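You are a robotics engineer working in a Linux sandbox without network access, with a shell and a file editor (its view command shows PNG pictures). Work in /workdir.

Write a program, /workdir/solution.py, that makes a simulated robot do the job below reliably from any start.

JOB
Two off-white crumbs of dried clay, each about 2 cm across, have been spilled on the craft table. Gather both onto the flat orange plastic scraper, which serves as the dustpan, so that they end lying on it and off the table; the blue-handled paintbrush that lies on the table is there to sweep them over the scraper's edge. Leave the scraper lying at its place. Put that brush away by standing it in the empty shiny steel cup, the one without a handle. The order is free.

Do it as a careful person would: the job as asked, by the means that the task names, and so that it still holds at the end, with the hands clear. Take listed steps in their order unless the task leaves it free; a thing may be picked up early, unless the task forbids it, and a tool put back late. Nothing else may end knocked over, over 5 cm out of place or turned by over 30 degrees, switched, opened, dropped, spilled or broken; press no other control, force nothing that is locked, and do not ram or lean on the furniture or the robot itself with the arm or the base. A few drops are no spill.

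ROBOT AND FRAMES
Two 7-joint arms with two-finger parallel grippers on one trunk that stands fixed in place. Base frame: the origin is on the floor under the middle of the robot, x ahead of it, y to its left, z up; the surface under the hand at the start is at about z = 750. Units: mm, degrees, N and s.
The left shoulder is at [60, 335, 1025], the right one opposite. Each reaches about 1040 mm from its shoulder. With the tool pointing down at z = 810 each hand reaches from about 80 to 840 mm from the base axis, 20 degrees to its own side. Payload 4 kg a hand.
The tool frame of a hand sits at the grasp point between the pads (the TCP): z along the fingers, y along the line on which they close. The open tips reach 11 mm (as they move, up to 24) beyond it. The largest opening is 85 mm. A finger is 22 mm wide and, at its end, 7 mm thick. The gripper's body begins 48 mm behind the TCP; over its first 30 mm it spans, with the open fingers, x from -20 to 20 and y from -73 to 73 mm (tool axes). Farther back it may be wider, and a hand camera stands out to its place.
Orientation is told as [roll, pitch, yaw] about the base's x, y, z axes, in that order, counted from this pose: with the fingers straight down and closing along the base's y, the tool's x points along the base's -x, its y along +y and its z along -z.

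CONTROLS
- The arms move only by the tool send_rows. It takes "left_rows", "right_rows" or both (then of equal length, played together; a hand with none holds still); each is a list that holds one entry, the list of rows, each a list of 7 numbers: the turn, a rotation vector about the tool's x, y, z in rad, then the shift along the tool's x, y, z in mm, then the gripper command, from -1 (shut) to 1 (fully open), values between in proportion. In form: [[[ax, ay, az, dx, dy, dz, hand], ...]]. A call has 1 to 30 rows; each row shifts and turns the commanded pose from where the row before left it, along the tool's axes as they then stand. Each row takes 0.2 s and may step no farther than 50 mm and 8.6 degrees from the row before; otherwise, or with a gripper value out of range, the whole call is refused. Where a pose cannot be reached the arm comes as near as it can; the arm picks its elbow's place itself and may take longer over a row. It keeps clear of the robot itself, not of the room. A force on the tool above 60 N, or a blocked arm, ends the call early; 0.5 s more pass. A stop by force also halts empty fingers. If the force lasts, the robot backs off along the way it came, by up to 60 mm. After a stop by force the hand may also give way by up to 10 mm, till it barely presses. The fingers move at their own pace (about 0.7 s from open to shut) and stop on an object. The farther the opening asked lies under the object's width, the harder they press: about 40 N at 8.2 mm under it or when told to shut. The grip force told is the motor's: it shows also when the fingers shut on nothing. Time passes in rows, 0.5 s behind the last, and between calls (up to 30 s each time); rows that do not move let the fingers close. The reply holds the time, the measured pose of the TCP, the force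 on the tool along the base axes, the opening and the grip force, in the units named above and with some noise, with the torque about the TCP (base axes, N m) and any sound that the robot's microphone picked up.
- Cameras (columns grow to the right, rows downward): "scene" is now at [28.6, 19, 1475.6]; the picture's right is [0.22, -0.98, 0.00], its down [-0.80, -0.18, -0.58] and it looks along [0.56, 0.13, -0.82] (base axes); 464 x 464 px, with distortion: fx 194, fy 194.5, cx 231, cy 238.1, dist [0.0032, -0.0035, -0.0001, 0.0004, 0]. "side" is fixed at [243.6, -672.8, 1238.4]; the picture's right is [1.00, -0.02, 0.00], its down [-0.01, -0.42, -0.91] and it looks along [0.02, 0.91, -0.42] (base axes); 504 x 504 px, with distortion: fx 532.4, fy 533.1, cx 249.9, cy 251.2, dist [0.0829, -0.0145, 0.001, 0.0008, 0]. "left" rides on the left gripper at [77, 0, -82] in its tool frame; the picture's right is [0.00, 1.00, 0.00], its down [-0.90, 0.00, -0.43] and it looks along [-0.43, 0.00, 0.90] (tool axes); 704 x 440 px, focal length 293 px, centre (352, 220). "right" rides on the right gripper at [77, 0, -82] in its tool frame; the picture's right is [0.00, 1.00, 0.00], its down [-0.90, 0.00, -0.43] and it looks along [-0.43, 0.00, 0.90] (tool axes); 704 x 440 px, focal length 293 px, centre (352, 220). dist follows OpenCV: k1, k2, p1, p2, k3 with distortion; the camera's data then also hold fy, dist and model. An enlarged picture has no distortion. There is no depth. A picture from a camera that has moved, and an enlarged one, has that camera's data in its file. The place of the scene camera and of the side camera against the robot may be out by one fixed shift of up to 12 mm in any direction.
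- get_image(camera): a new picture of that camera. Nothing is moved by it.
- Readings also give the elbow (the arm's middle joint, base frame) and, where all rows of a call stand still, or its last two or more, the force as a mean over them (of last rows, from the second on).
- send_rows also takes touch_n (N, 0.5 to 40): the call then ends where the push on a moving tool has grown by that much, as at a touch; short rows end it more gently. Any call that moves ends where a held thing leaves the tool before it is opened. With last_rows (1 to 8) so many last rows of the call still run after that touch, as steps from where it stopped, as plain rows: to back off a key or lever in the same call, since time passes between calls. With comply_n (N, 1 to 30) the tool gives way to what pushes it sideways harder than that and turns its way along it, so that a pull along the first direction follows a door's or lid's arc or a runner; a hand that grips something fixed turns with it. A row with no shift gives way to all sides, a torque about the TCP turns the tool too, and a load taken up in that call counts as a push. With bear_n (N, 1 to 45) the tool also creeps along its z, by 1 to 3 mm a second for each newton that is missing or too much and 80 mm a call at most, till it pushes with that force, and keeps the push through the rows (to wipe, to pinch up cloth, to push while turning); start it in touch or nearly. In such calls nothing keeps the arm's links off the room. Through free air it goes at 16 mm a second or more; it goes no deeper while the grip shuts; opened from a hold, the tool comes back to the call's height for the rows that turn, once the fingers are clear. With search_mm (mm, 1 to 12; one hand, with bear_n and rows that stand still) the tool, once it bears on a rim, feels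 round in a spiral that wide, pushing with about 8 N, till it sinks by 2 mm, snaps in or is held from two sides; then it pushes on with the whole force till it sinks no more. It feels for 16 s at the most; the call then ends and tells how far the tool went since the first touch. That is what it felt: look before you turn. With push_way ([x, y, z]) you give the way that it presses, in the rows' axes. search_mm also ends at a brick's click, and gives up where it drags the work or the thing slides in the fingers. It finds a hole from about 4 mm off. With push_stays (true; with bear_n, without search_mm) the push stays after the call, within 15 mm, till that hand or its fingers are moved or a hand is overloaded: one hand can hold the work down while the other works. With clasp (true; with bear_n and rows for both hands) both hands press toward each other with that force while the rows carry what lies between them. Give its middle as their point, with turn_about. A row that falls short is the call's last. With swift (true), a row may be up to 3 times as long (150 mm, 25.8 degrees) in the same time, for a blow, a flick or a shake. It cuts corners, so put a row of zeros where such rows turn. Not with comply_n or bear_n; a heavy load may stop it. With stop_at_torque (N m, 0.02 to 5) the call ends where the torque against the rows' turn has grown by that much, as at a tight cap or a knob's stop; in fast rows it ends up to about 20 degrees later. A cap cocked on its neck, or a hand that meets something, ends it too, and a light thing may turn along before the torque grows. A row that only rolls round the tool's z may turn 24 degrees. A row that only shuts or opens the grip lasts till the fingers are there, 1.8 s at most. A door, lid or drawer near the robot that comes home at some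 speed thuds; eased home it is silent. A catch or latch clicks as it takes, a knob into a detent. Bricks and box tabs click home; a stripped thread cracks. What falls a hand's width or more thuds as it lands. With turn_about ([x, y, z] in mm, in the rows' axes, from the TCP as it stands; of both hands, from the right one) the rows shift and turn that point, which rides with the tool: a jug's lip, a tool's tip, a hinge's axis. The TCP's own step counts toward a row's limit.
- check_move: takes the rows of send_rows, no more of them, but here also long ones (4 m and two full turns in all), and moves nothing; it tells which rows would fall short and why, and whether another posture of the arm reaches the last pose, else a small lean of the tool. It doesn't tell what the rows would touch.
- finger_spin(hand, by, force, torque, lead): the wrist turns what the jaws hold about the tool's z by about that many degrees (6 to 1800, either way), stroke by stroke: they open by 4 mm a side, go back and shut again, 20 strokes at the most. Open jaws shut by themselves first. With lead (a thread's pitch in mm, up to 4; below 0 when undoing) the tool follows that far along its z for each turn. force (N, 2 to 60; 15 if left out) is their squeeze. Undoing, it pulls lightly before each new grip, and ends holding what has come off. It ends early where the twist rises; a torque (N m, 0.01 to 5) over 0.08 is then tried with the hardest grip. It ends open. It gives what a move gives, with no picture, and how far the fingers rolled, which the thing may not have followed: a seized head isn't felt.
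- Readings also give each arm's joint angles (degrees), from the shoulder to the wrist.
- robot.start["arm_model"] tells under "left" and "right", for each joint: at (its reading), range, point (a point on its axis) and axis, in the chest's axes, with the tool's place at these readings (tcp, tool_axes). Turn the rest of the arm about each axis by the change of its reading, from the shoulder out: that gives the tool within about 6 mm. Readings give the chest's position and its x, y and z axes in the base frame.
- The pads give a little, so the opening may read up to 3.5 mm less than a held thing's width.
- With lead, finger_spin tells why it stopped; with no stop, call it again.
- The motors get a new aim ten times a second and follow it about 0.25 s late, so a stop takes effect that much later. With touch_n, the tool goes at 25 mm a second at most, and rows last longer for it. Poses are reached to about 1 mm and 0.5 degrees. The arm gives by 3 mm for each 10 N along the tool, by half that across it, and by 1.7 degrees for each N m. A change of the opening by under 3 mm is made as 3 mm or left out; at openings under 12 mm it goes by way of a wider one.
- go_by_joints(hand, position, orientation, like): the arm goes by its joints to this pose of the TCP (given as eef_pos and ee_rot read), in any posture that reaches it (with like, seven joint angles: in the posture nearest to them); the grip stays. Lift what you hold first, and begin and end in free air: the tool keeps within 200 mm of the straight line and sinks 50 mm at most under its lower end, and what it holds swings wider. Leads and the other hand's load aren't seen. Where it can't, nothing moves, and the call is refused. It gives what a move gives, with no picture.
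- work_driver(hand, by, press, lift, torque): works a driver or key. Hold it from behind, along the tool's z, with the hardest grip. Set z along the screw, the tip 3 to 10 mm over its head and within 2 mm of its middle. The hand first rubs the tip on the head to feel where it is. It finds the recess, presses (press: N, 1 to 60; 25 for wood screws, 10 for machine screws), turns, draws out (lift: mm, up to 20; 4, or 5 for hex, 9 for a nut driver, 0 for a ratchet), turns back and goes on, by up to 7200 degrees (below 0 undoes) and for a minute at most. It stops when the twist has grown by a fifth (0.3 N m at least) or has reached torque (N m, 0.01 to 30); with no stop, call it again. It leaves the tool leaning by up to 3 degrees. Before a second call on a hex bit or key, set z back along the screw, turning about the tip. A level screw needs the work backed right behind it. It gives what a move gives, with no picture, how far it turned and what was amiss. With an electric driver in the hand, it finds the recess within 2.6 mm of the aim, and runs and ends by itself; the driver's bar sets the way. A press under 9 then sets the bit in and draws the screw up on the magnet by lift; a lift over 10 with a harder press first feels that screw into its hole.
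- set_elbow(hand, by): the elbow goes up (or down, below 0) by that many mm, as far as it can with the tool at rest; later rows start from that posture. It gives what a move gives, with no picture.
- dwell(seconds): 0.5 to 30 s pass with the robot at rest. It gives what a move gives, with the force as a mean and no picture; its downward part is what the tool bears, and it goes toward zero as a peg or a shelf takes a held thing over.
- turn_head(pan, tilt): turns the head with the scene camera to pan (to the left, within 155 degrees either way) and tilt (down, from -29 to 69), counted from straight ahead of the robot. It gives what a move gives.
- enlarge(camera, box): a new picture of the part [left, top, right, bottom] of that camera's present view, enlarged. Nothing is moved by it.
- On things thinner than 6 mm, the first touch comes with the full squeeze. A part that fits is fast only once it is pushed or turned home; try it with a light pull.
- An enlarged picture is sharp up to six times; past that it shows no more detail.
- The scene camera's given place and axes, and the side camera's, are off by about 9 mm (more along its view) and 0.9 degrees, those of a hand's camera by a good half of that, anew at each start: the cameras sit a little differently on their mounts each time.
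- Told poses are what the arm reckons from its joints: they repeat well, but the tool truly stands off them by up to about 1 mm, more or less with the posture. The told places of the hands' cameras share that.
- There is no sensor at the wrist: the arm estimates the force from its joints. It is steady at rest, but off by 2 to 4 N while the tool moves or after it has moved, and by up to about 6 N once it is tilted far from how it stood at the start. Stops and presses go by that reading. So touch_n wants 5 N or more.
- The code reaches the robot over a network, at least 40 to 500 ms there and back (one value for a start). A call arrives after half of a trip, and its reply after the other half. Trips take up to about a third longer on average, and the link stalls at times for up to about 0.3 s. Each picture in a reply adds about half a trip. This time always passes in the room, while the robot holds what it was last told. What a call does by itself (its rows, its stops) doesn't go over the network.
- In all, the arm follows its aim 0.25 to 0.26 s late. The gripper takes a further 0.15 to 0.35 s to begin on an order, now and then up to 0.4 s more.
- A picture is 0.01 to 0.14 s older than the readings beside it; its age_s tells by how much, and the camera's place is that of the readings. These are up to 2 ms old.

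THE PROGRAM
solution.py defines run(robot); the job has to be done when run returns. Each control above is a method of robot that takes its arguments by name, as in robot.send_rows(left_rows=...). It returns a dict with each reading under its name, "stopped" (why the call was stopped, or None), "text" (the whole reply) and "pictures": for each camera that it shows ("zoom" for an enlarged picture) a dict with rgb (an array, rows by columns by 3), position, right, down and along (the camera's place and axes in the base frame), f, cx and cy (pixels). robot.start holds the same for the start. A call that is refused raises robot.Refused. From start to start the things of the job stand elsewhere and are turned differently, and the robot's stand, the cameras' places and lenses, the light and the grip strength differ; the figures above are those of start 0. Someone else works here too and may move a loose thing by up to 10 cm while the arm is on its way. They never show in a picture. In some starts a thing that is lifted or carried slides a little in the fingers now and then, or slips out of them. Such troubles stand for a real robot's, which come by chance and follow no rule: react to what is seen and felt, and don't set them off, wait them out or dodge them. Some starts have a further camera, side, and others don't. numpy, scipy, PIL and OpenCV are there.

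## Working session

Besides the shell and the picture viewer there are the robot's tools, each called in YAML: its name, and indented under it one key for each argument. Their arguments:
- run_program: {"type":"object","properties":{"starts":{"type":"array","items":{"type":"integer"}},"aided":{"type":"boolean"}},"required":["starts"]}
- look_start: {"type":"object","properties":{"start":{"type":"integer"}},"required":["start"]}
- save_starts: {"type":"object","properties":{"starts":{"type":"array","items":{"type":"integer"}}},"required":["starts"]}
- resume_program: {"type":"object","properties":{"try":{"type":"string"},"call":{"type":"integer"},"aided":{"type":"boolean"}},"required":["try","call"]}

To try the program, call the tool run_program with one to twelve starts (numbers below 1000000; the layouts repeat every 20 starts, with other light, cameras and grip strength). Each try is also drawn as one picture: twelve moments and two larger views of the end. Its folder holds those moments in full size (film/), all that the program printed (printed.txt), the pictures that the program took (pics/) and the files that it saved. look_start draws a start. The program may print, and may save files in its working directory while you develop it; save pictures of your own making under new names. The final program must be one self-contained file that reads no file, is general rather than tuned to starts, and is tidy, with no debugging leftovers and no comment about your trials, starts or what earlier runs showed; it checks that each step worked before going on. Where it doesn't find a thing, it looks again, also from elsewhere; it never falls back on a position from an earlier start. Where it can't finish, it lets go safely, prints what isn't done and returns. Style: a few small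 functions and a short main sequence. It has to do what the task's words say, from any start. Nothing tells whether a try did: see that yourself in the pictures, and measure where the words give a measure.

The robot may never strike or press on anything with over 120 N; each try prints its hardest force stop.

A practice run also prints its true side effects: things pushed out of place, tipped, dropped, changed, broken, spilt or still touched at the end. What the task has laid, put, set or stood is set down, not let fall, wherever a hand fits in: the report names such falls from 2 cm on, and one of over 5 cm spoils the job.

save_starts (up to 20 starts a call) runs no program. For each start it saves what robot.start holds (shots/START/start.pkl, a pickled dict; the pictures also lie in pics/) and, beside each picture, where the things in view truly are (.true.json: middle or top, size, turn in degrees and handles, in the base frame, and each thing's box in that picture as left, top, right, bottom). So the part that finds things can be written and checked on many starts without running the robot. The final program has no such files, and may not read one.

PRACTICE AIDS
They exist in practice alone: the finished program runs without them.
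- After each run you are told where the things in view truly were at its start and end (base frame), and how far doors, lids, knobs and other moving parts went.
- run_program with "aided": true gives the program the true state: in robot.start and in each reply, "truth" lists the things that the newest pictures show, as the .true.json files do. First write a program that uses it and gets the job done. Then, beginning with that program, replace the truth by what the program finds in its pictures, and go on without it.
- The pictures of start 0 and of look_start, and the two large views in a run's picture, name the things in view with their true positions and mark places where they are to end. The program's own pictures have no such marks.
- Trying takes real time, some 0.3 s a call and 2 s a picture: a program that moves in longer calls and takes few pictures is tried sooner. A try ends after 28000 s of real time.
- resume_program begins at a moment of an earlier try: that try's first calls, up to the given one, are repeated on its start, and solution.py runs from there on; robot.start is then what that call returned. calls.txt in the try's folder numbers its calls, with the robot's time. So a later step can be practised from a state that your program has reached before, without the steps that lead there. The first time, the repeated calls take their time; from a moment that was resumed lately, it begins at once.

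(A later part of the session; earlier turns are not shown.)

```bash
cd /workdir && ls dev runs | head -80 && cat dev/a_base.py
```

```text
dev:
R.npy
a_base.py
b_see.py
build.sh
c_plan.py
cams.py
common.py
cv.pkl
d_steps.py
e1.py
e2.py
e3.py
e4.py
e5.py
e6.py
e7.py
e8.py
lib0.py
m1.png
m2.png
mont.py
obs.pkl
summ.py
t1.py
t10.py
t11.py
t12.py
t13.py
t14.py
t15.py
t2.py
t3.py
t4.py
t5.py
t6.py
t7.py
t8.py
t9.py
z_debug.py

runs:
002_start0
003_start0
004_start0
005_start0
006_start0
007_start0
008_start0
009_start16
010_start1
010_start10
010_start16
010_start2
010_start5
010_start9
011_start20
011_start23
011_start24
011_start26
011_start27
011_start28
011_start31
011_start32
011_start33
011_start34
011_start35
011_start37
012_start46
012_start48
012_start49
012_start50
012_start52
012_start53
012_start55
012_start56
012_start58
012_start59
"""Sweep two clay crumbs onto the scraper with the paintbrush, then stand the brush in the cup.

One hand sweeps with the side of the brush's head and looks through its own camera before and after
every stroke. The other hand pins the scraper while a crumb goes over its edge.
Lengths are in mm and angles in degrees; points are in the base frame unless said otherwise.
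"""
from collections import namedtuple

import cv2
import numpy as np
from scipy.ndimage import grey_closing
from scipy.optimize import least_squares
from scipy.sparse.csgraph import dijkstra
from scipy.spatial.transform import Rotation

TABLE = 750.0
UP = np.array([0.0, 0.0, 1.0])

# The things of the job.
CUP_TOP, CUP_RADIUS = TABLE + 90, 41.0
BRUSH_LENGTH, HEAD_LENGTH, BRUSH_RADIUS = 175.0, 38.0, 4.0
CRUMB_TOP, CRUMB_RADIUS = TABLE + 15, 10.0
CLUTTER_TOP = TABLE + 125
# The scraper's half width at each depth behind its edge.
SCRAPER = np.array([(0, 23.7), (4, 23.7), (13.5, 19.1), (26.5, 8.8), (40.5, 7.2), (74, 9.4),
                    (92.5, 7.6), (97, 0)])

# The robot. Balls are (x, y, z, radius) in tool axes; posts are (x, y, radius, top).
TOOL_DOWN = np.diag([-1.0, 1.0, -1.0])
WRIST_BACK = 309.5
HAND_BALLS = np.array([(0, 0, 11, 13), (0, 16, -10, 15), (0, -16, -10, 15), (0, 34, -32, 18),
                       (0, -34, -32, 18), (0, 48, -52, 20), (0, -48, -52, 20), (0, 0, -80, 42),
                       (0, 0, -130, 46), (0, 0, -185, 48), (0, 0, -245, 50), (0, 0, -305, 58),
                       (80, 0, -97, 26), (-50, 0, -100, 28), (70, 0, -165, 34)], float)
ROBOT_POSTS = [(60, 335, 60, 1100), (60, -335, 60, 1100), (0, 0, 55, 1500)]
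# The points of an open finger that a hand's camera shows innermost and topmost.
FINGER_CORNERS = np.array([(-7.0, 42.6, 11.0), (9.3, 46.0, 10.0)])


class Trouble(Exception):
    """A step did not work out."""


# ---------------------------------------------------------------- geometry

def wrap(degrees):
    return (degrees + 180.0) % 360.0 - 180.0


def bearing(vector):
    return np.degrees(np.arctan2(vector[..., 1], vector[..., 0]))


def way(degrees):
    angle = np.radians(degrees)
    return np.stack([np.cos(angle), np.sin(angle), np.zeros_like(angle)], axis=-1)


def at_height(points, z):
    return points + np.multiply.outer(z - points[..., 2], UP)


def gap(a, b):
    return np.linalg.norm(a[..., :2] - b[..., :2], axis=-1)


def off_line(points, start, end):
    """Distance, seen from above, from points to the line between start and end."""
    line, offset = (end - start)[..., :2], (points - start)[..., :2]
    part = np.clip((offset * line).sum(-1) / np.maximum((line * line).sum(-1), 1e-6), 0, 1)
    return np.linalg.norm(offset - part[..., None] * line, axis=-1)


def plane(xs, ys, z):
    return np.stack(np.broadcast_arrays(xs[:, None], ys[None, :], z), axis=-1)


def combinations(*choices):
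    return [column.ravel() for column in np.meshgrid(*choices, indexing="ij")]


def turn(axis, degrees):
    return Rotation.from_rotvec(np.radians(degrees)[..., None] * axis).as_matrix()


def attitude(heading, tilt=0.0):
    """Tool axes with the camera's side toward heading and the fingers tilted that way."""
    return turn(UP, heading + 180.0) @ turn((0, 1, 0), tilt) @ TOOL_DOWN


def placed(position, axes, points):
    """Base-frame places of points given in tool axes, for one pose or many."""
    return position[..., None, :] + points[:, :3] @ np.swapaxes(axes, -1, -2)


def fingertip(axes):
    """The point of the shut fingertips that meets a table first (tool axes)."""
    return np.array([10.0, 6.5, 0.0]) * np.tanh(-9 * axes[..., 2, :]) + 24.0 * UP


class Pose:
    """A place on the table with a heading; depth runs along the heading, side to its left."""

    def __init__(self, point, heading):
        self.point, self.heading = at_height(point, TABLE), float(heading)

    def at(self, depth, side=0.0, height=0.0):
        return (self.point + np.multiply.outer(depth, way(self.heading))
                + np.multiply.outer(side, way(self.heading + 90)) + height * UP)

    def local(self, points):
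        offset = points - self.point
        return offset @ way(self.heading), offset @ way(self.heading + 90)


def scraper_margin(scraper, points):
    """How far points lie inside the scraper's outline; below zero outside it."""
    depth, side = scraper.local(points)
    slant = np.where((depth > 4) & (depth < 27), 0.82, 1.0)
    inward = slant * (np.interp(depth, *SCRAPER.T) - np.abs(side))
    ends = np.minimum(depth, SCRAPER[-1, 0] - depth)
    return np.where((inward < 0) & (ends < 0), -np.hypot(inward, ends), np.minimum(inward, ends))
```

```bash
cd /workdir && cat dev/b_see.py
```

```text
# ---------------------------------------------------------------- seeing

class View:
    """A picture with its camera's place, corrected by what is known of the camera's mount."""

    def __init__(self, picture, mount):
        self.image = np.log(picture["rgb"].astype(np.float32) + 10)
        self.axes = np.stack([picture[k] for k in ("right", "down", "along")], axis=1)
        self.position = picture["position"] + self.axes @ mount[:3]
        self.axes = self.axes @ turn(UP, mount[3])
        self.focal = picture["f"]
        self.centre = np.array([picture["cx"], picture["cy"]]) - 0.5

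    def pixel(self, points):
        local = (points - self.position) @ self.axes
        return self.centre + self.focal * local[..., :2] / np.maximum(local[..., 2:], 1.0)

    def point(self, pixels, z):
        slope = (np.asarray(pixels, float) - self.centre) / self.focal
        ray = slope @ self.axes[:, :2].T + self.axes[:, 2]
        return self.position + ray * (z - self.position[2]) / ray[..., 2:]

    def sees(self, points, margin=4):
        pixels = self.pixel(points)
        return ((pixels > margin) & (pixels < np.array(self.image.shape[1::-1]) - margin)).all(-1)

    def colours(self, points):
        """Log colours at an array of points."""
        pixels = self.pixel(points).reshape(-1, points.shape[-2], 2).astype(np.float32)
        found = cv2.remap(self.image, pixels, None, cv2.INTER_LINEAR, borderMode=cv2.BORDER_REPLICATE)
        return found.reshape(points.shape)

    def from_above(self, z, cell=1.0, reach=400.0):
        """A grid of points at one height under the camera, and its colours."""
        middle, half = self.point(self.centre, z), min(reach, 0.95 * (self.position[2] - z))
        grid = plane(*(np.arange(v - half, v + half, cell) for v in middle[:2]), z)
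        return grid, cv2.GaussianBlur(self.colours(grid), (0, 0), 0.8)


def peaks(grid, strength, least, size):
    """(strength, middle) of the strongest places in a map."""
    found = []
    while strength.max() > least and len(found) < 6:
        peak = np.unravel_index(strength.argmax(), strength.shape)
        near = gap(grid, grid[peak]) < size
        weight = np.maximum(strength[near] - 0.7 * strength[peak], 0)
        found.append((float(strength[peak]), weight @ grid[near] / weight.sum()))
        strength[near] = 0
    return found


def dome_likeness(shade, radius):
    """How well the shade round each cell falls off like that of a dome, against what is left over."""
    x, y = np.mgrid[-12:13, -12:13]
    inside = (np.hypot(x, y) <= radius).astype(float)
    shapes = inside * [inside, x, y, -np.hypot(x, y) ** 2.5]
    basis = np.linalg.qr(shapes.reshape(4, -1).T)[0].T.reshape(shapes.shape)
    parts = [cv2.filter2D(shade, -1, kernel) for kernel in basis]
    rest = cv2.filter2D(shade ** 2, -1, inside) - sum(part ** 2 for part in parts)
    return parts[3] * np.sign(basis[3, 12, 12]) / np.sqrt(np.abs(rest) + inside.sum() * 0.015 ** 2)


def see_crumbs(view, allowed):
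    """Crumbs are pale domes."""
    grid, colours = view.from_above(TABLE + 7, reach=240)
    shade = colours[..., 1:].mean(axis=2)
    likeness = np.max([dome_likeness(shade - shade.mean(), r) for r in (8, 9.5, 11)], axis=0)
    red, green, blue = cv2.split(cv2.GaussianBlur(colours, (0, 0), 2))
    pale = (red - blue < 0.5) & (green > np.median(green) - 0.5)
    return peaks(grid, likeness * (pale & view.sees(grid, 12) & allowed(grid)), 1.55, 13)


def see_cups(view):
    """The steel cup is dark just inside its rim, nearly all the way round."""
    cell = 1.5
    grid, colours = view.from_above(CUP_TOP, cell)
    outside, inside = (np.stack([np.roll(colours[..., 0], np.rint(spoke * radius / cell).astype(int), (0, 1))
                                 for spoke in way(np.arange(0, 360, 22.5))[:, :2]])
                       for radius in (CUP_RADIUS + 3.5, CUP_RADIUS - 4.5))
    darker = cv2.GaussianBlur(np.sort(outside - inside, axis=0)[:8].mean(axis=0), (0, 0), 1.0)
    return peaks(grid, darker * view.sees(grid, 30), 0.05, CUP_RADIUS)


def see_brushes(view):
    """A lying brush: (strength, pose at the handle's end, heading toward the bristles)."""
    grid, colours = view.from_above(TABLE + BRUSH_RADIUS)
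    blueness = colours[..., 2] - colours[..., 0]
    blue = (blueness - cv2.blur(blueness, (41, 41)) > 0.3) & (blueness > 0) & view.sees(grid)
    count, labels, stats, _ = cv2.connectedComponentsWithStats(
        cv2.dilate(blue.astype(np.uint8), np.ones((5, 5))))
    found = []
    for label in range(1, count):
        points = grid[(labels == label) & blue] if stats[label, 4] > 600 else []
        if len(points) < 300:
            continue
        line = Pose(points.mean(axis=0), bearing(np.linalg.eigh(np.cov(points[:, :2].T))[1][:, 1]))
        along, across = line.local(points)
        if abs(np.ptp(along) - (BRUSH_LENGTH - HEAD_LENGTH)) > 16 or across.std() > 3.5:
            continue
        ends = [Pose(line.at(along.max()), line.heading), Pose(line.at(along.min()), line.heading + 180)]
        heads = [streak(view, end) for end in ends]
        end = ends[int(np.argmax(heads))]
        found.append((abs(heads[0] - heads[1]), Pose(end.at(HEAD_LENGTH - BRUSH_LENGTH), end.heading)))
    return found


def streak(view, line):
    """How much a line of the brush head's length stands out from the table beside it."""
    left, middle, right = view.colours(np.stack(
        [line.at(np.arange(4, HEAD_LENGTH - 3), side, BRUSH_RADIUS) for side in (8, 0, -8)]))
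    return float(np.minimum(np.abs(middle - left), np.abs(middle - right)).max(axis=1).mean())


def see_scrapers(view):
    """The scraper: (strength, pose at the middle of its edge, heading toward the handle)."""
    cell = 2.0
    grid, colours = view.from_above(TABLE + 2, cell)
    disc = cv2.getStructuringElement(cv2.MORPH_ELLIPSE, (17, 17))
    orange = cv2.morphologyEx(colours[..., 0] - colours[..., 1], cv2.MORPH_TOPHAT, disc)
    orange = np.clip(orange / 0.1, 0, 1) * view.sees(grid)
    patch = plane(*[np.arange(-30, 31) * cell] * 2, TABLE)
    guesses = []
    for heading in range(0, 360, 8):
        margin = scraper_margin(Pose(-48 * way(heading), heading), patch)
        inside, around = margin > 0, (margin < -2) & (margin > -10)
        match = cv2.filter2D(orange, -1, inside / inside.sum() - around / around.sum())
        peak = np.unravel_index(match.argmax(), match.shape)
        guesses.append((match[peak], Pose(grid[peak] - 48 * way(heading), heading)))
    strength, guess = max(guesses, key=lambda entry: entry[0])
    return [fit_scraper(view, guess)] if strength > 0.4 else []


def fit_scraper(view, guess):
    """Lays the scraper's outline on the picture's edges: (share of it that shows, pose)."""
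    depths, across = np.arange(4.0, 96, 3), np.arange(-21.0, 22, 2)
    widths = np.interp(depths, *SCRAPER.T)
    outline = np.concatenate([depths + 1j * widths, depths - 1j * widths, 2 + 1j * across]) - 40
    normals = np.concatenate([1j + 0 * depths, -1j + 0 * depths, -1 + 0 * across])
    pairs = np.stack([outline - 1.3 * normals, outline + 1.3 * normals])
    best = np.array([*guess.at(40)[:2], guess.heading])
    offsets = np.mgrid[-4:5, -4:5, -4:5].reshape(3, -1).T
    for step in (1.5, 0.35):
        trials = best + step * offsets
        spots = (pairs * np.exp(1j * np.radians(trials[:, 2, None, None]))
                 + (trials[:, 0] + 1j * trials[:, 1])[:, None, None])
        colours = view.colours(np.stack([spots.real, spots.imag, TABLE + 2 + 0 * spots.real], -1))
        contrast = (colours[:, 0] - colours[:, 1]) @ np.float32([1.0, -0.7, -0.3])
        scores = (contrast / (np.abs(contrast) + 0.15)).mean(axis=1)
        best = trials[scores.argmax()]
    shown = float(np.mean(contrast[scores.argmax()] > 0.03))
    return shown, Pose(Pose(best, best[2]).at(-40), best[2])


def steepest_drop(profile):
    drop = np.maximum(-np.diff(profile), 0) ** 2 + 1e-9
    near = np.flatnonzero(np.abs(np.arange(len(drop)) - drop.argmax()) <= 3)
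    return 0.5 + np.average(near, weights=drop[near])


def camera_mount(pictures, position, axes):
    """The hand camera's shift and roll, from where the open fingertips stand in its pictures."""
    light = np.max([p["rgb"].mean(axis=2) for p in pictures], axis=0)
    middle, seen = light.shape[1] // 2, []
    for side in (-1, 1):
        half = light[200:, middle + 30 * side::side]
        top = steepest_drop(half[:135, :160].min(axis=1))
        inner = steepest_drop(half[int(top) + 8:int(top) + 38, :160].min(axis=0))
        seen += [middle + side * (30 + inner), 200 + top]
    corners = position + np.concatenate([FINGER_CORNERS * (1, -1, 1), FINGER_CORNERS]) @ axes.T

    def misfit(mount):
        return View(pictures[-1], mount).pixel(corners)[[0, 1, 2, 3], [0, 1, 0, 1]] - seen

    mount = least_squares(misfit, np.zeros(4)).x
    return mount if np.abs(mount).max() < 25 and abs(mount[3]) < 3 else np.zeros(4)


def pooled(sightings, radius):
    """Joins sightings of the same thing; gives (summed strength, middle), the strongest first."""
    things = []
    while sightings:
        groups = [[s for s in sightings if gap(s[1], point) < radius] for _, point in sightings]
        group = max(groups, key=lambda members: sum(s[0] for s in members))
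        strengths = [s[0] for s in group]
        things.append((sum(strengths), np.average([s[1] for s in group], axis=0, weights=strengths)))
        sightings = [s for s in sightings if not any(s is member for member in group)]
    return things


def behind_cup(view, cup, points):
    """Whether the cup covers points on the table in this view."""
    rim = view.point(view.pixel(at_height(cup, CUP_TOP)), TABLE)
    swell = (view.position[2] - TABLE) / (view.position[2] - CUP_TOP)
    return (gap(points, rim) < swell * CUP_RADIUS + 4) | (off_line(points, cup, rim) < CUP_RADIUS + 4)


class Table:
    """The clear part of the table: from its front edge to the other things that stand on it."""
    CELL = 2.0
    XS, YS = np.arange(140.0, 720, CELL), np.arange(-640.0, 640, CELL)

    def __init__(self, views, cup, brush, scraper):
        grid = plane(self.XS, self.YS, TABLE)
        known = ((off_line(grid, brush.point, brush.at(BRUSH_LENGTH)) < 16)
                 | (scraper_margin(scraper, grid) > -10) | (gap(grid, cup) < CUP_RADIUS + 14))
        nearest = np.argmin([np.abs(self.YS - view.position[1]) for view in views], axis=0)
        edges = np.zeros(known.shape, bool)
        for index, view in enumerate(views):
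            colours = cv2.blur(view.colours(grid), (3, 1))
            step = np.abs(np.roll(colours, 1, 0) - np.roll(colours, -1, 0)).max(axis=2)
            hidden = cv2.dilate(behind_cup(view, cup, grid).astype(np.uint8), np.ones((7, 7))) > 0
            edges |= (step > 0.12) & (nearest == index) & view.sees(grid) & ~known & ~hidden
        middle = views[0].position[0]
        share = edges[:, np.abs(self.YS) < 450].mean(axis=1) * (self.XS < middle)
        self.front = float(self.XS[np.flatnonzero(share > 0.6 * share.max())[-1]] - 2)
        far = np.where(edges & (grid[..., 0] > middle), grid[..., 0], self.XS[-1]).min(axis=0)
        clear = grid[..., 0] < grey_closing(far, 17) + 2
        clear[:, [0, -1]] = False
        self.distances = cv2.distanceTransform(clear.astype(np.uint8), cv2.DIST_L2, 5) * self.CELL

    def room(self, points):
        """Distance from points to the other things on the table."""
        cells = np.rint((points[..., :2] - (self.XS[0], self.YS[0])) / self.CELL).astype(int)
        cells = np.clip(cells, 0, np.array(self.distances.shape) - 1)
        return self.distances[cells[..., 0], cells[..., 1]]


def brush_marks(view, position, axes, grip):
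    """Pixel rows of the bristles' middle and of the handle's start on a held brush, or None."""
    back = np.arange(-25.0, 62, 0.5)
    line = position + grip.point(back) @ axes.T
    rows = view.pixel(line)[:, 1]
    strips = view.colours(line + np.multiply.outer([-1.2, 0, 1.2, -8, 8], axes[:, 1])[:, None])
    red, green, blue = strips[:3].mean(axis=0).T
    handle = np.convolve(blue - red, np.ones(5) / 5, "same")
    start = steepest_drop(-np.clip(handle, -0.15, 0.5) * (back > 10))
    head = np.abs(back - back[int(start)] + 30) < 18
    darker = np.maximum(strips[3:, :, 1].max(axis=0) - green - 0.25, 0)
    bristles = np.minimum(darker, 0.5) * np.clip((red - green - 0.3) / 0.15, 0, 1) * head * view.sees(line)
    if handle[int(start) + 6:-3].min(initial=9) < 0.05 or bristles.sum() < 2:
        return None
    return np.array([np.average(rows, weights=bristles), np.interp(start, range(len(rows)), rows)])
```

```bash
cd /workdir && cat dev/c_plan.py
```

```text
# ---------------------------------------------------------------- planning

SLOPE = 11.0        # of the brush while it sweeps
CONTACT = 17.0      # how far behind its tip the brush meets a crumb
SWEEP_HEIGHT = 7.5  # of the brush's axis there
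TOUCH = 13.0        # from the brush's axis to the middle of a crumb that it pushes
LEAD = 7.0          # how far behind a crumb the brush is lowered
HOVER = 26.0        # how far it is raised between strokes
STROKE = 125.0      # the longest stroke
LANDING = 18.0      # depth on the scraper at which the stroke over its edge aims
DRIFT = 6.0         # a crumb that tumbles over the edge strays so far toward the brush's handle
PIN_DEPTH = 83.0    # where the other hand presses on the scraper
NECK = 36.0         # depth at which the first crumb is out of the second one's way
SAFE_MARGIN = 4.5   # a crumb's middle lies at least so far inside the scraper's outline
SWAP_COST = 500.0   # of passing the brush to the other hand, in mm of sweeping

Stroke = namedtuple("Stroke", "arm crumb goal side roll")
Entry = namedtuple("Entry", "cost stroke pinner position axes")


class Grip:
    """How the brush lies between the fingers: how far its tip stands out, and at what angle."""

    def __init__(self, reach, angle, pinch=None):
        axes = attitude(0.0, angle)
        self.reach, self.angle = reach, angle
        self.pinch = fingertip(axes) + (BRUSH_RADIUS - 1) * axes[2] if pinch is None else pinch

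    def sweeps(self):
        return 68 < self.reach < 100 and 0 < self.angle < 28

    def stands(self):
        return 40 < self.reach < 66 and -38 < self.angle < -12

    def laid_angle(self):
        """The nearest angle at which this corner of the fingertips still is the lowest."""
        return max(self.angle, 18.0) if self.pinch[0] < 0 else min(self.angle, -18.0)

    def point(self, back):
        """Points on the brush's axis, so far behind its tip (tool axes)."""
        return self.pinch + np.multiply.outer(self.reach - back, way(self.angle)[[0, 2, 1]])

    def balls(self):
        """The hand with the brush in it."""
        points = self.point(np.array([3.0, 11, 20, 30, 42, 56, 72, 110, 132, 152, 171]))
        return np.vstack([HAND_BALLS, np.column_stack([points, np.full(len(points), BRUSH_RADIUS)])])

    def pose(self, points, back, heading, slope=0.0, roll=0.0):
        """The tool pose that brings a point of the brush to points, its tip sloping down that way."""
        level = attitude(heading, self.angle - slope)
        axes = turn(level @ (self.point(0) - self.point(1)), roll) @ level
        return points - axes @ self.point(back), axes


SWEEPING_GRIP, STANDING_GRIP = Grip(87.0, 18.0), Grip(55.0, -25.0)


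def squeeze(clearance, wanted=8.0):
    """The cost of passing so close to something; endless where it would be touched."""
    return np.where(clearance < 0, np.inf, 3 * np.maximum(wanted - clearance, 0) ** 2)


class Scene:
    """What is known of the table and of the things on it."""

    def __init__(self, table, cup, scraper, brush, crumbs):
        self.table, self.cup, self.scraper, self.brush, self.crumbs = table, cup, scraper, brush, crumbs

    def open_table(self, view, points):
        """Whether points lie on the clear part of the table, and in sight."""
        return ((points[..., 0] > self.table.front + 2) & (self.table.room(points) > 6)
                & (np.abs(points[..., 1]) < 465) & ~behind_cup(view, self.cup, points))

    def clearance(self, starts, ends, radii, crumbs):
        """The least gap between balls on level ways and all that stands on the table."""
        posts = [(*self.cup[:2], CUP_RADIUS + 3, CUP_TOP + 3), *ROBOT_POSTS]
        posts += [(*crumb[:2], CRUMB_RADIUS, CRUMB_TOP - 3) for crumb in crumbs]
        room = np.min([self.table.room(p) for p in (starts, (starts + ends) / 2, ends)], axis=0)
        gaps = np.maximum(room, starts[..., 2] - CLUTTER_TOP)
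        for x, y, radius, top in posts:
            beside = off_line(np.array([x, y, 0.0]), starts, ends) - radius
            gaps = np.minimum(gaps, np.maximum(beside, starts[..., 2] - top))
        return (gaps - radii).min(axis=-1)

    def move_cost(self, arm, first, last, axes, balls, crumbs=None):
        """The cost of a level move of the tool, by its reach and by what it comes near."""
        starts, ends = placed(first, axes, balls), placed(last, axes, balls)
        clearance = self.clearance(starts, ends, balls[:, 3], self.crumbs if crumbs is None else crumbs)
        return squeeze(clearance) + np.maximum(arm.strain(first, axes), arm.strain(last, axes))

    def stroke_poses(self, grip, starts, goals, side, roll):
        """First and last position, and the axes, of the tool as it pushes crumbs to goals."""
        heading = bearing(goals - starts)
        first, last = starts - (TOUCH + LEAD) * way(heading), goals - TOUCH * way(heading)
        over = np.max([scraper_margin(self.scraper, p) for p in (first, last)], axis=0) > -12
        enters = (scraper_margin(self.scraper, starts) < -4) & (scraper_margin(self.scraper, goals) > 0)
        height = TABLE + SWEEP_HEIGHT + 2.0 * (over & ~enters)
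        tip = heading + 90 * side
        position, axes = grip.pose(at_height(first, height), CONTACT, tip, SLOPE, roll)
        return position, position + at_height(last - first, 0.0), axes

    def stroke_cost(self, arm, grip, starts, goals, side, roll, others):
        first, last, axes = self.stroke_poses(grip, starts, goals, side, roll)
        crumb = [at_height(p, TABLE + 7)[:, None] for p in (starts + 0.3 * (goals - starts), goals)]
        return (self.move_cost(arm, first, last, axes, grip.balls(), others) + 2.0 * np.abs(roll)
                + squeeze(self.clearance(*crumb, CRUMB_RADIUS - 3, others), 11.0))

    def best_strokes(self, arm, grip, starts, goals, others):
        """For each push the cost of the best way to hold the brush, with its side and roll."""
        sides, rolls = combinations([1, -1], [0.0, 30.0, -30.0])
        costs = np.full((len(sides), len(starts)), np.inf)
        for index in np.argsort(np.abs(rolls), kind="stable"):
            open_ = costs.min(axis=0) > 2.0 * abs(rolls[index]) + 1
            if open_.any():
                costs[index, open_] = self.stroke_cost(
                    arm, grip, starts[open_], goals[open_], sides[index], rolls[index], others)
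        return costs.min(axis=0), sides[costs.argmin(axis=0)], rolls[costs.argmin(axis=0)]

    def drag_cost(self, starts, goals):
        """The cost of a crumb's way past the scraper and along the table's front edge."""
        parts = np.linspace(0, 1, 9)[1:, None, None]
        points = starts + parts * (goals - starts)
        cost = 0.0
        for room, wanted in ((lambda p: -scraper_margin(self.scraper, p), 16.0),
                             (lambda p: p[..., 0] - self.table.front, 19.0)):
            needed = np.minimum(wanted, np.minimum(room(starts) + 0.25 * gap(points, starts),
                                                   np.maximum(room(goals), 15.0)))
            cost = cost + squeeze((room(points) - needed).min(axis=0) + 1, 10.0) / 3
        return cost

    def entry_goals(self, starts, sides):
        """Where strokes over the edge aim from these places, and whether they are in line with it."""
        depth, side = self.scraper.local(starts)
        slant = np.clip((sides * DRIFT - side) / np.maximum(3 - depth, 1), -0.25, 0.25)
        miss = np.abs(side + slant * (3 - depth) - sides * DRIFT)
        goals = self.scraper.at(LANDING + 0 * depth, side + slant * (LANDING - depth))
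        return goals, (miss < 3.5) & (depth > -55) & (depth < -4)

    def pin_poses(self, pinner):
        """Costs, positions and axes of the ways for a hand to press on the scraper's handle."""
        headings, leans, toward = combinations(np.arange(0.0, 360, 30), [12.0, 25.0, 38.0],
                                               self.scraper.heading + np.arange(-90.0, 91, 30))
        axes = turn(way(toward + 90), leans) @ attitude(headings)
        positions = self.scraper.at(PIN_DEPTH, 0, 2) - np.einsum("nij,nj->ni", axes, fingertip(axes))
        costs = self.move_cost(pinner, positions, positions, axes, HAND_BALLS) + leans
        return [values[np.isfinite(costs)] for values in (costs, positions, axes)]

    def plan_entry(self, arm, pinner, grip, others, crumb=None):
        """The best way over the edge for a crumb where it lies, or else from the best place."""
        sides, rolls, depths = combinations([1, -1], [0.0, 18.0, -18.0, 35.0, -35.0], [-22.0, -15.0])
        starts = self.scraper.at(depths, sides * DRIFT) if crumb is None else crumb + 0 * way(depths)
        goals, in_line = self.entry_goals(starts, sides)
        costs = self.stroke_cost(arm, grip, starts, goals, sides, rolls, others) + 8 * (22 + depths)
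        costs[~in_line] = np.inf
        first, last, axes = self.stroke_poses(grip, starts, goals, sides, rolls)
        pin_costs, pins, pin_axes = self.pin_poses(pinner)
        best, balls = Entry(np.inf, Stroke(arm, self.scraper.at(-22), *[None] * 3), *[None] * 3), grip.balls()
        for i in np.argsort(costs):
            if not costs[i] < best.cost or not len(pins):
                break
            passed = np.stack([last[i], last[i] - HOVER * axes[i, :, 2], first[i] - HOVER * axes[i, :, 2]])
            offsets = placed(pins, pin_axes, HAND_BALLS)[:, :, None, None] - placed(passed, axes[i], balls)
            hands_apart = np.linalg.norm(offsets, axis=-1) - HAND_BALLS[:, 3, None, None] - balls[:, 3]
            arms_apart = off_line(pinner.outline(pins, pin_axes), *arm.outline(last[i], axes[i])[[0, -1]])
            totals = (costs[i] + pin_costs + squeeze(hands_apart.min(axis=(1, 2, 3)) - 6, 30.0) / 10
                      + squeeze(arms_apart.min(axis=1) - 110, 60.0) / 30)
            j = totals.argmin()
            if totals[j] < best.cost:
                stroke = Stroke(arm, starts[i], goals[i], sides[i], rolls[i])
                best = Entry(totals[j], stroke, pinner, pins[j], pin_axes[j])
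        return best

    def plan_way(self, arms, grips, holder, crumb, entries, others):
        """The first stroke of the cheapest way to where one of the entries starts."""
        grid = plane(np.arange(self.table.front + 24, 700, 36.0), np.arange(-468.0, 469, 36.0), TABLE)
        grid, edge = grid.reshape(-1, 3), self.scraper.point
        near = self.scraper.at(*combinations([-26.0, -44.0], [-48.0, 48.0]))
        grid = np.vstack([near, grid[gap(grid, crumb) + gap(grid, edge) < gap(crumb, edge) + 190]])
        grid = grid[(self.table.room(grid) > 18) & (scraper_margin(self.scraper, grid) < -18)
                    & (grid[:, 0] > self.table.front + 18)]
        nodes = np.vstack([at_height(crumb, TABLE), *[entry.stroke.crumb for entry in entries], grid])
        count = len(nodes)
        lengths = gap(nodes[:, None], nodes)
        tails, heads = np.nonzero((lengths < STROKE) & (lengths > 3) & (np.arange(count) > 0))
        base = 50 + lengths[tails, heads] + self.drag_cost(nodes[tails], nodes[heads])
        tails, heads, base = (values[np.isfinite(base)] for values in (tails, heads, base))

        graph, ways = np.zeros((2 * count, 2 * count)), []
        for layer, (arm, grip) in enumerate(zip(arms, grips)):
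            costs, *how = self.best_strokes(arm, grip, nodes[tails], nodes[heads], others)
            graph[layer * count + tails, layer * count + heads] = np.nan_to_num(base + costs, posinf=0)
            graph[layer * count + np.arange(count), (1 - layer) * count + np.arange(count)] = SWAP_COST
            ways.append(how)
        sources = [layer * count for layer, arm in enumerate(arms) if holder in (arm, None)]
        distances, before, _ = dijkstra(graph, indices=sources, return_predecessors=True, min_only=True)
        ends = [arms.index(entry.stroke.arm) * count + 1 + index for index, entry in enumerate(entries)]
        totals = distances[ends] + [entry.cost for entry in entries]
        if not np.isfinite(totals.min()):
            raise Trouble("there is no clear way from a crumb to the scraper")
        node = ends[totals.argmin()]
        while before[node] % count:
            node = before[node]
        layer, head = divmod(node, count)
        index = np.flatnonzero((tails == 0) & (heads == head))[0]
        side, roll = (values[index] for values in ways[layer])
        return Stroke(arms[layer], crumb, nodes[head], side, roll)

    def berths(self, crumb, make_room):
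        """Places, with costs, to which a crumb on the scraper should go; none if it lies well."""
        def lies_well(points):
            return (scraper_margin(self.scraper, points) > SAFE_MARGIN - make_room) & (
                self.scraper.local(points)[0] > (NECK - 5 if make_room else 0))

        if lies_well(crumb):
            return None, None
        depths, sides = combinations(np.arange(10.0, 60, 2), [-8.0, -4.0, 0.0, 4.0, 8.0])
        goals = self.scraper.at(depths, sides)
        short = np.abs(depths - NECK) * 4 + 150 * (depths < NECK) if make_room else 2 * gap(goals, crumb)
        return goals, short + squeeze(scraper_margin(self.scraper, goals) - 6.5, 4.0) * 3

    def plan_nudge(self, arms, grips, holder, crumb, goals, goal_costs, others):
        """The best short stroke that takes a crumb on the scraper to one of the goals."""
        starts, options = np.broadcast_to(at_height(crumb, TABLE), goals.shape), []
        least = scraper_margin(self.scraper, starts + np.linspace(0.3, 1, 5)[:, None, None] * (goals - starts))
        goal_costs = goal_costs + squeeze(least.min(axis=0) + 3, 11.0) + np.where(gap(starts, goals) < 3, np.inf, 0)
        for arm, grip in zip(arms, grips):
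            costs, sides, rolls = self.best_strokes(arm, grip, starts, goals, others)
            costs = costs + goal_costs + SWAP_COST * (holder not in (arm, None))
            i = costs.argmin()
            options.append((costs[i], Stroke(arm, crumb, goals[i], sides[i], rolls[i])))
        cost, stroke = min(options, key=lambda option: option[0])
        if not np.isfinite(cost):
            raise Trouble("the brush cannot get at a crumb on the scraper")
        return stroke

    def pick_cost(self, arm, grip, tips, headings):
        """The cost of taking up, or laying down, a brush whose tip lies there."""
        position, axes = grip.pose(at_height(tips, TABLE + BRUSH_RADIUS), 0.0, headings)
        return self.move_cost(arm, position, position, axes, HAND_BALLS + (0, 0, 0, 3))

    def plan_rest(self, giver, given, taker, taken):
        """A clear place where one hand can lay the brush down and one can take it up anew."""
        xs, ys, headings = combinations(np.arange(self.table.front + 50, 650, 30.0),
                                        np.arange(-330.0, 331, 30.0), np.arange(0.0, 360, 30))
        middles = np.column_stack([xs, ys, np.full(len(xs), TABLE + BRUSH_RADIUS)])
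        line = middles[:, None] + np.linspace(-0.5, 0.5, 12)[:, None] * BRUSH_LENGTH * way(headings)[:, None]
        room = np.min([self.clearance(line, line, BRUSH_RADIUS, self.crumbs),
                       -scraper_margin(self.scraper, line).max(axis=1),
                       line[..., 0].min(axis=1) - self.table.front - 15], axis=0)
        costs = (squeeze(room - 18, 30.0) / 10 + gap(middles, giver.position)
                 + 0.5 * np.abs(wrap(headings - bearing(giver.axes[:, 0])))
                 + self.pick_cost(giver, given, line[:, -1], headings)
                 + 3 * self.pick_cost(taker, taken, line[:, -1], headings))
        best = costs.argmin()
        if not np.isfinite(costs[best]):
            raise Trouble("there is no clear place to lay the brush down")
        return Pose(line[best, 0], headings[best])

    def plan_stand(self, arm, grip):
        """The cost and the tool pose of standing the brush in the cup, leaning on its rim."""
        headings, lean = np.arange(0.0, 360, 15), 15.0
        out = CUP_RADIUS - 2.5 - BRUSH_RADIUS - (CUP_TOP - TABLE) * np.tan(np.radians(lean))
        feet = at_height(self.cup, TABLE + 3) + out * way(headings)
        positions, axes = grip.pose(feet, BRUSH_LENGTH, headings, lean - 90)
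        raised = positions + 100 * UP
        costs = self.move_cost(arm, positions, positions, axes, HAND_BALLS[1:]) + arm.strain(raised, axes)
        costs += 0.5 * np.abs(arm.twist(positions, axes))
        best = costs.argmin()
        return costs[best], positions[best], axes[best]
```

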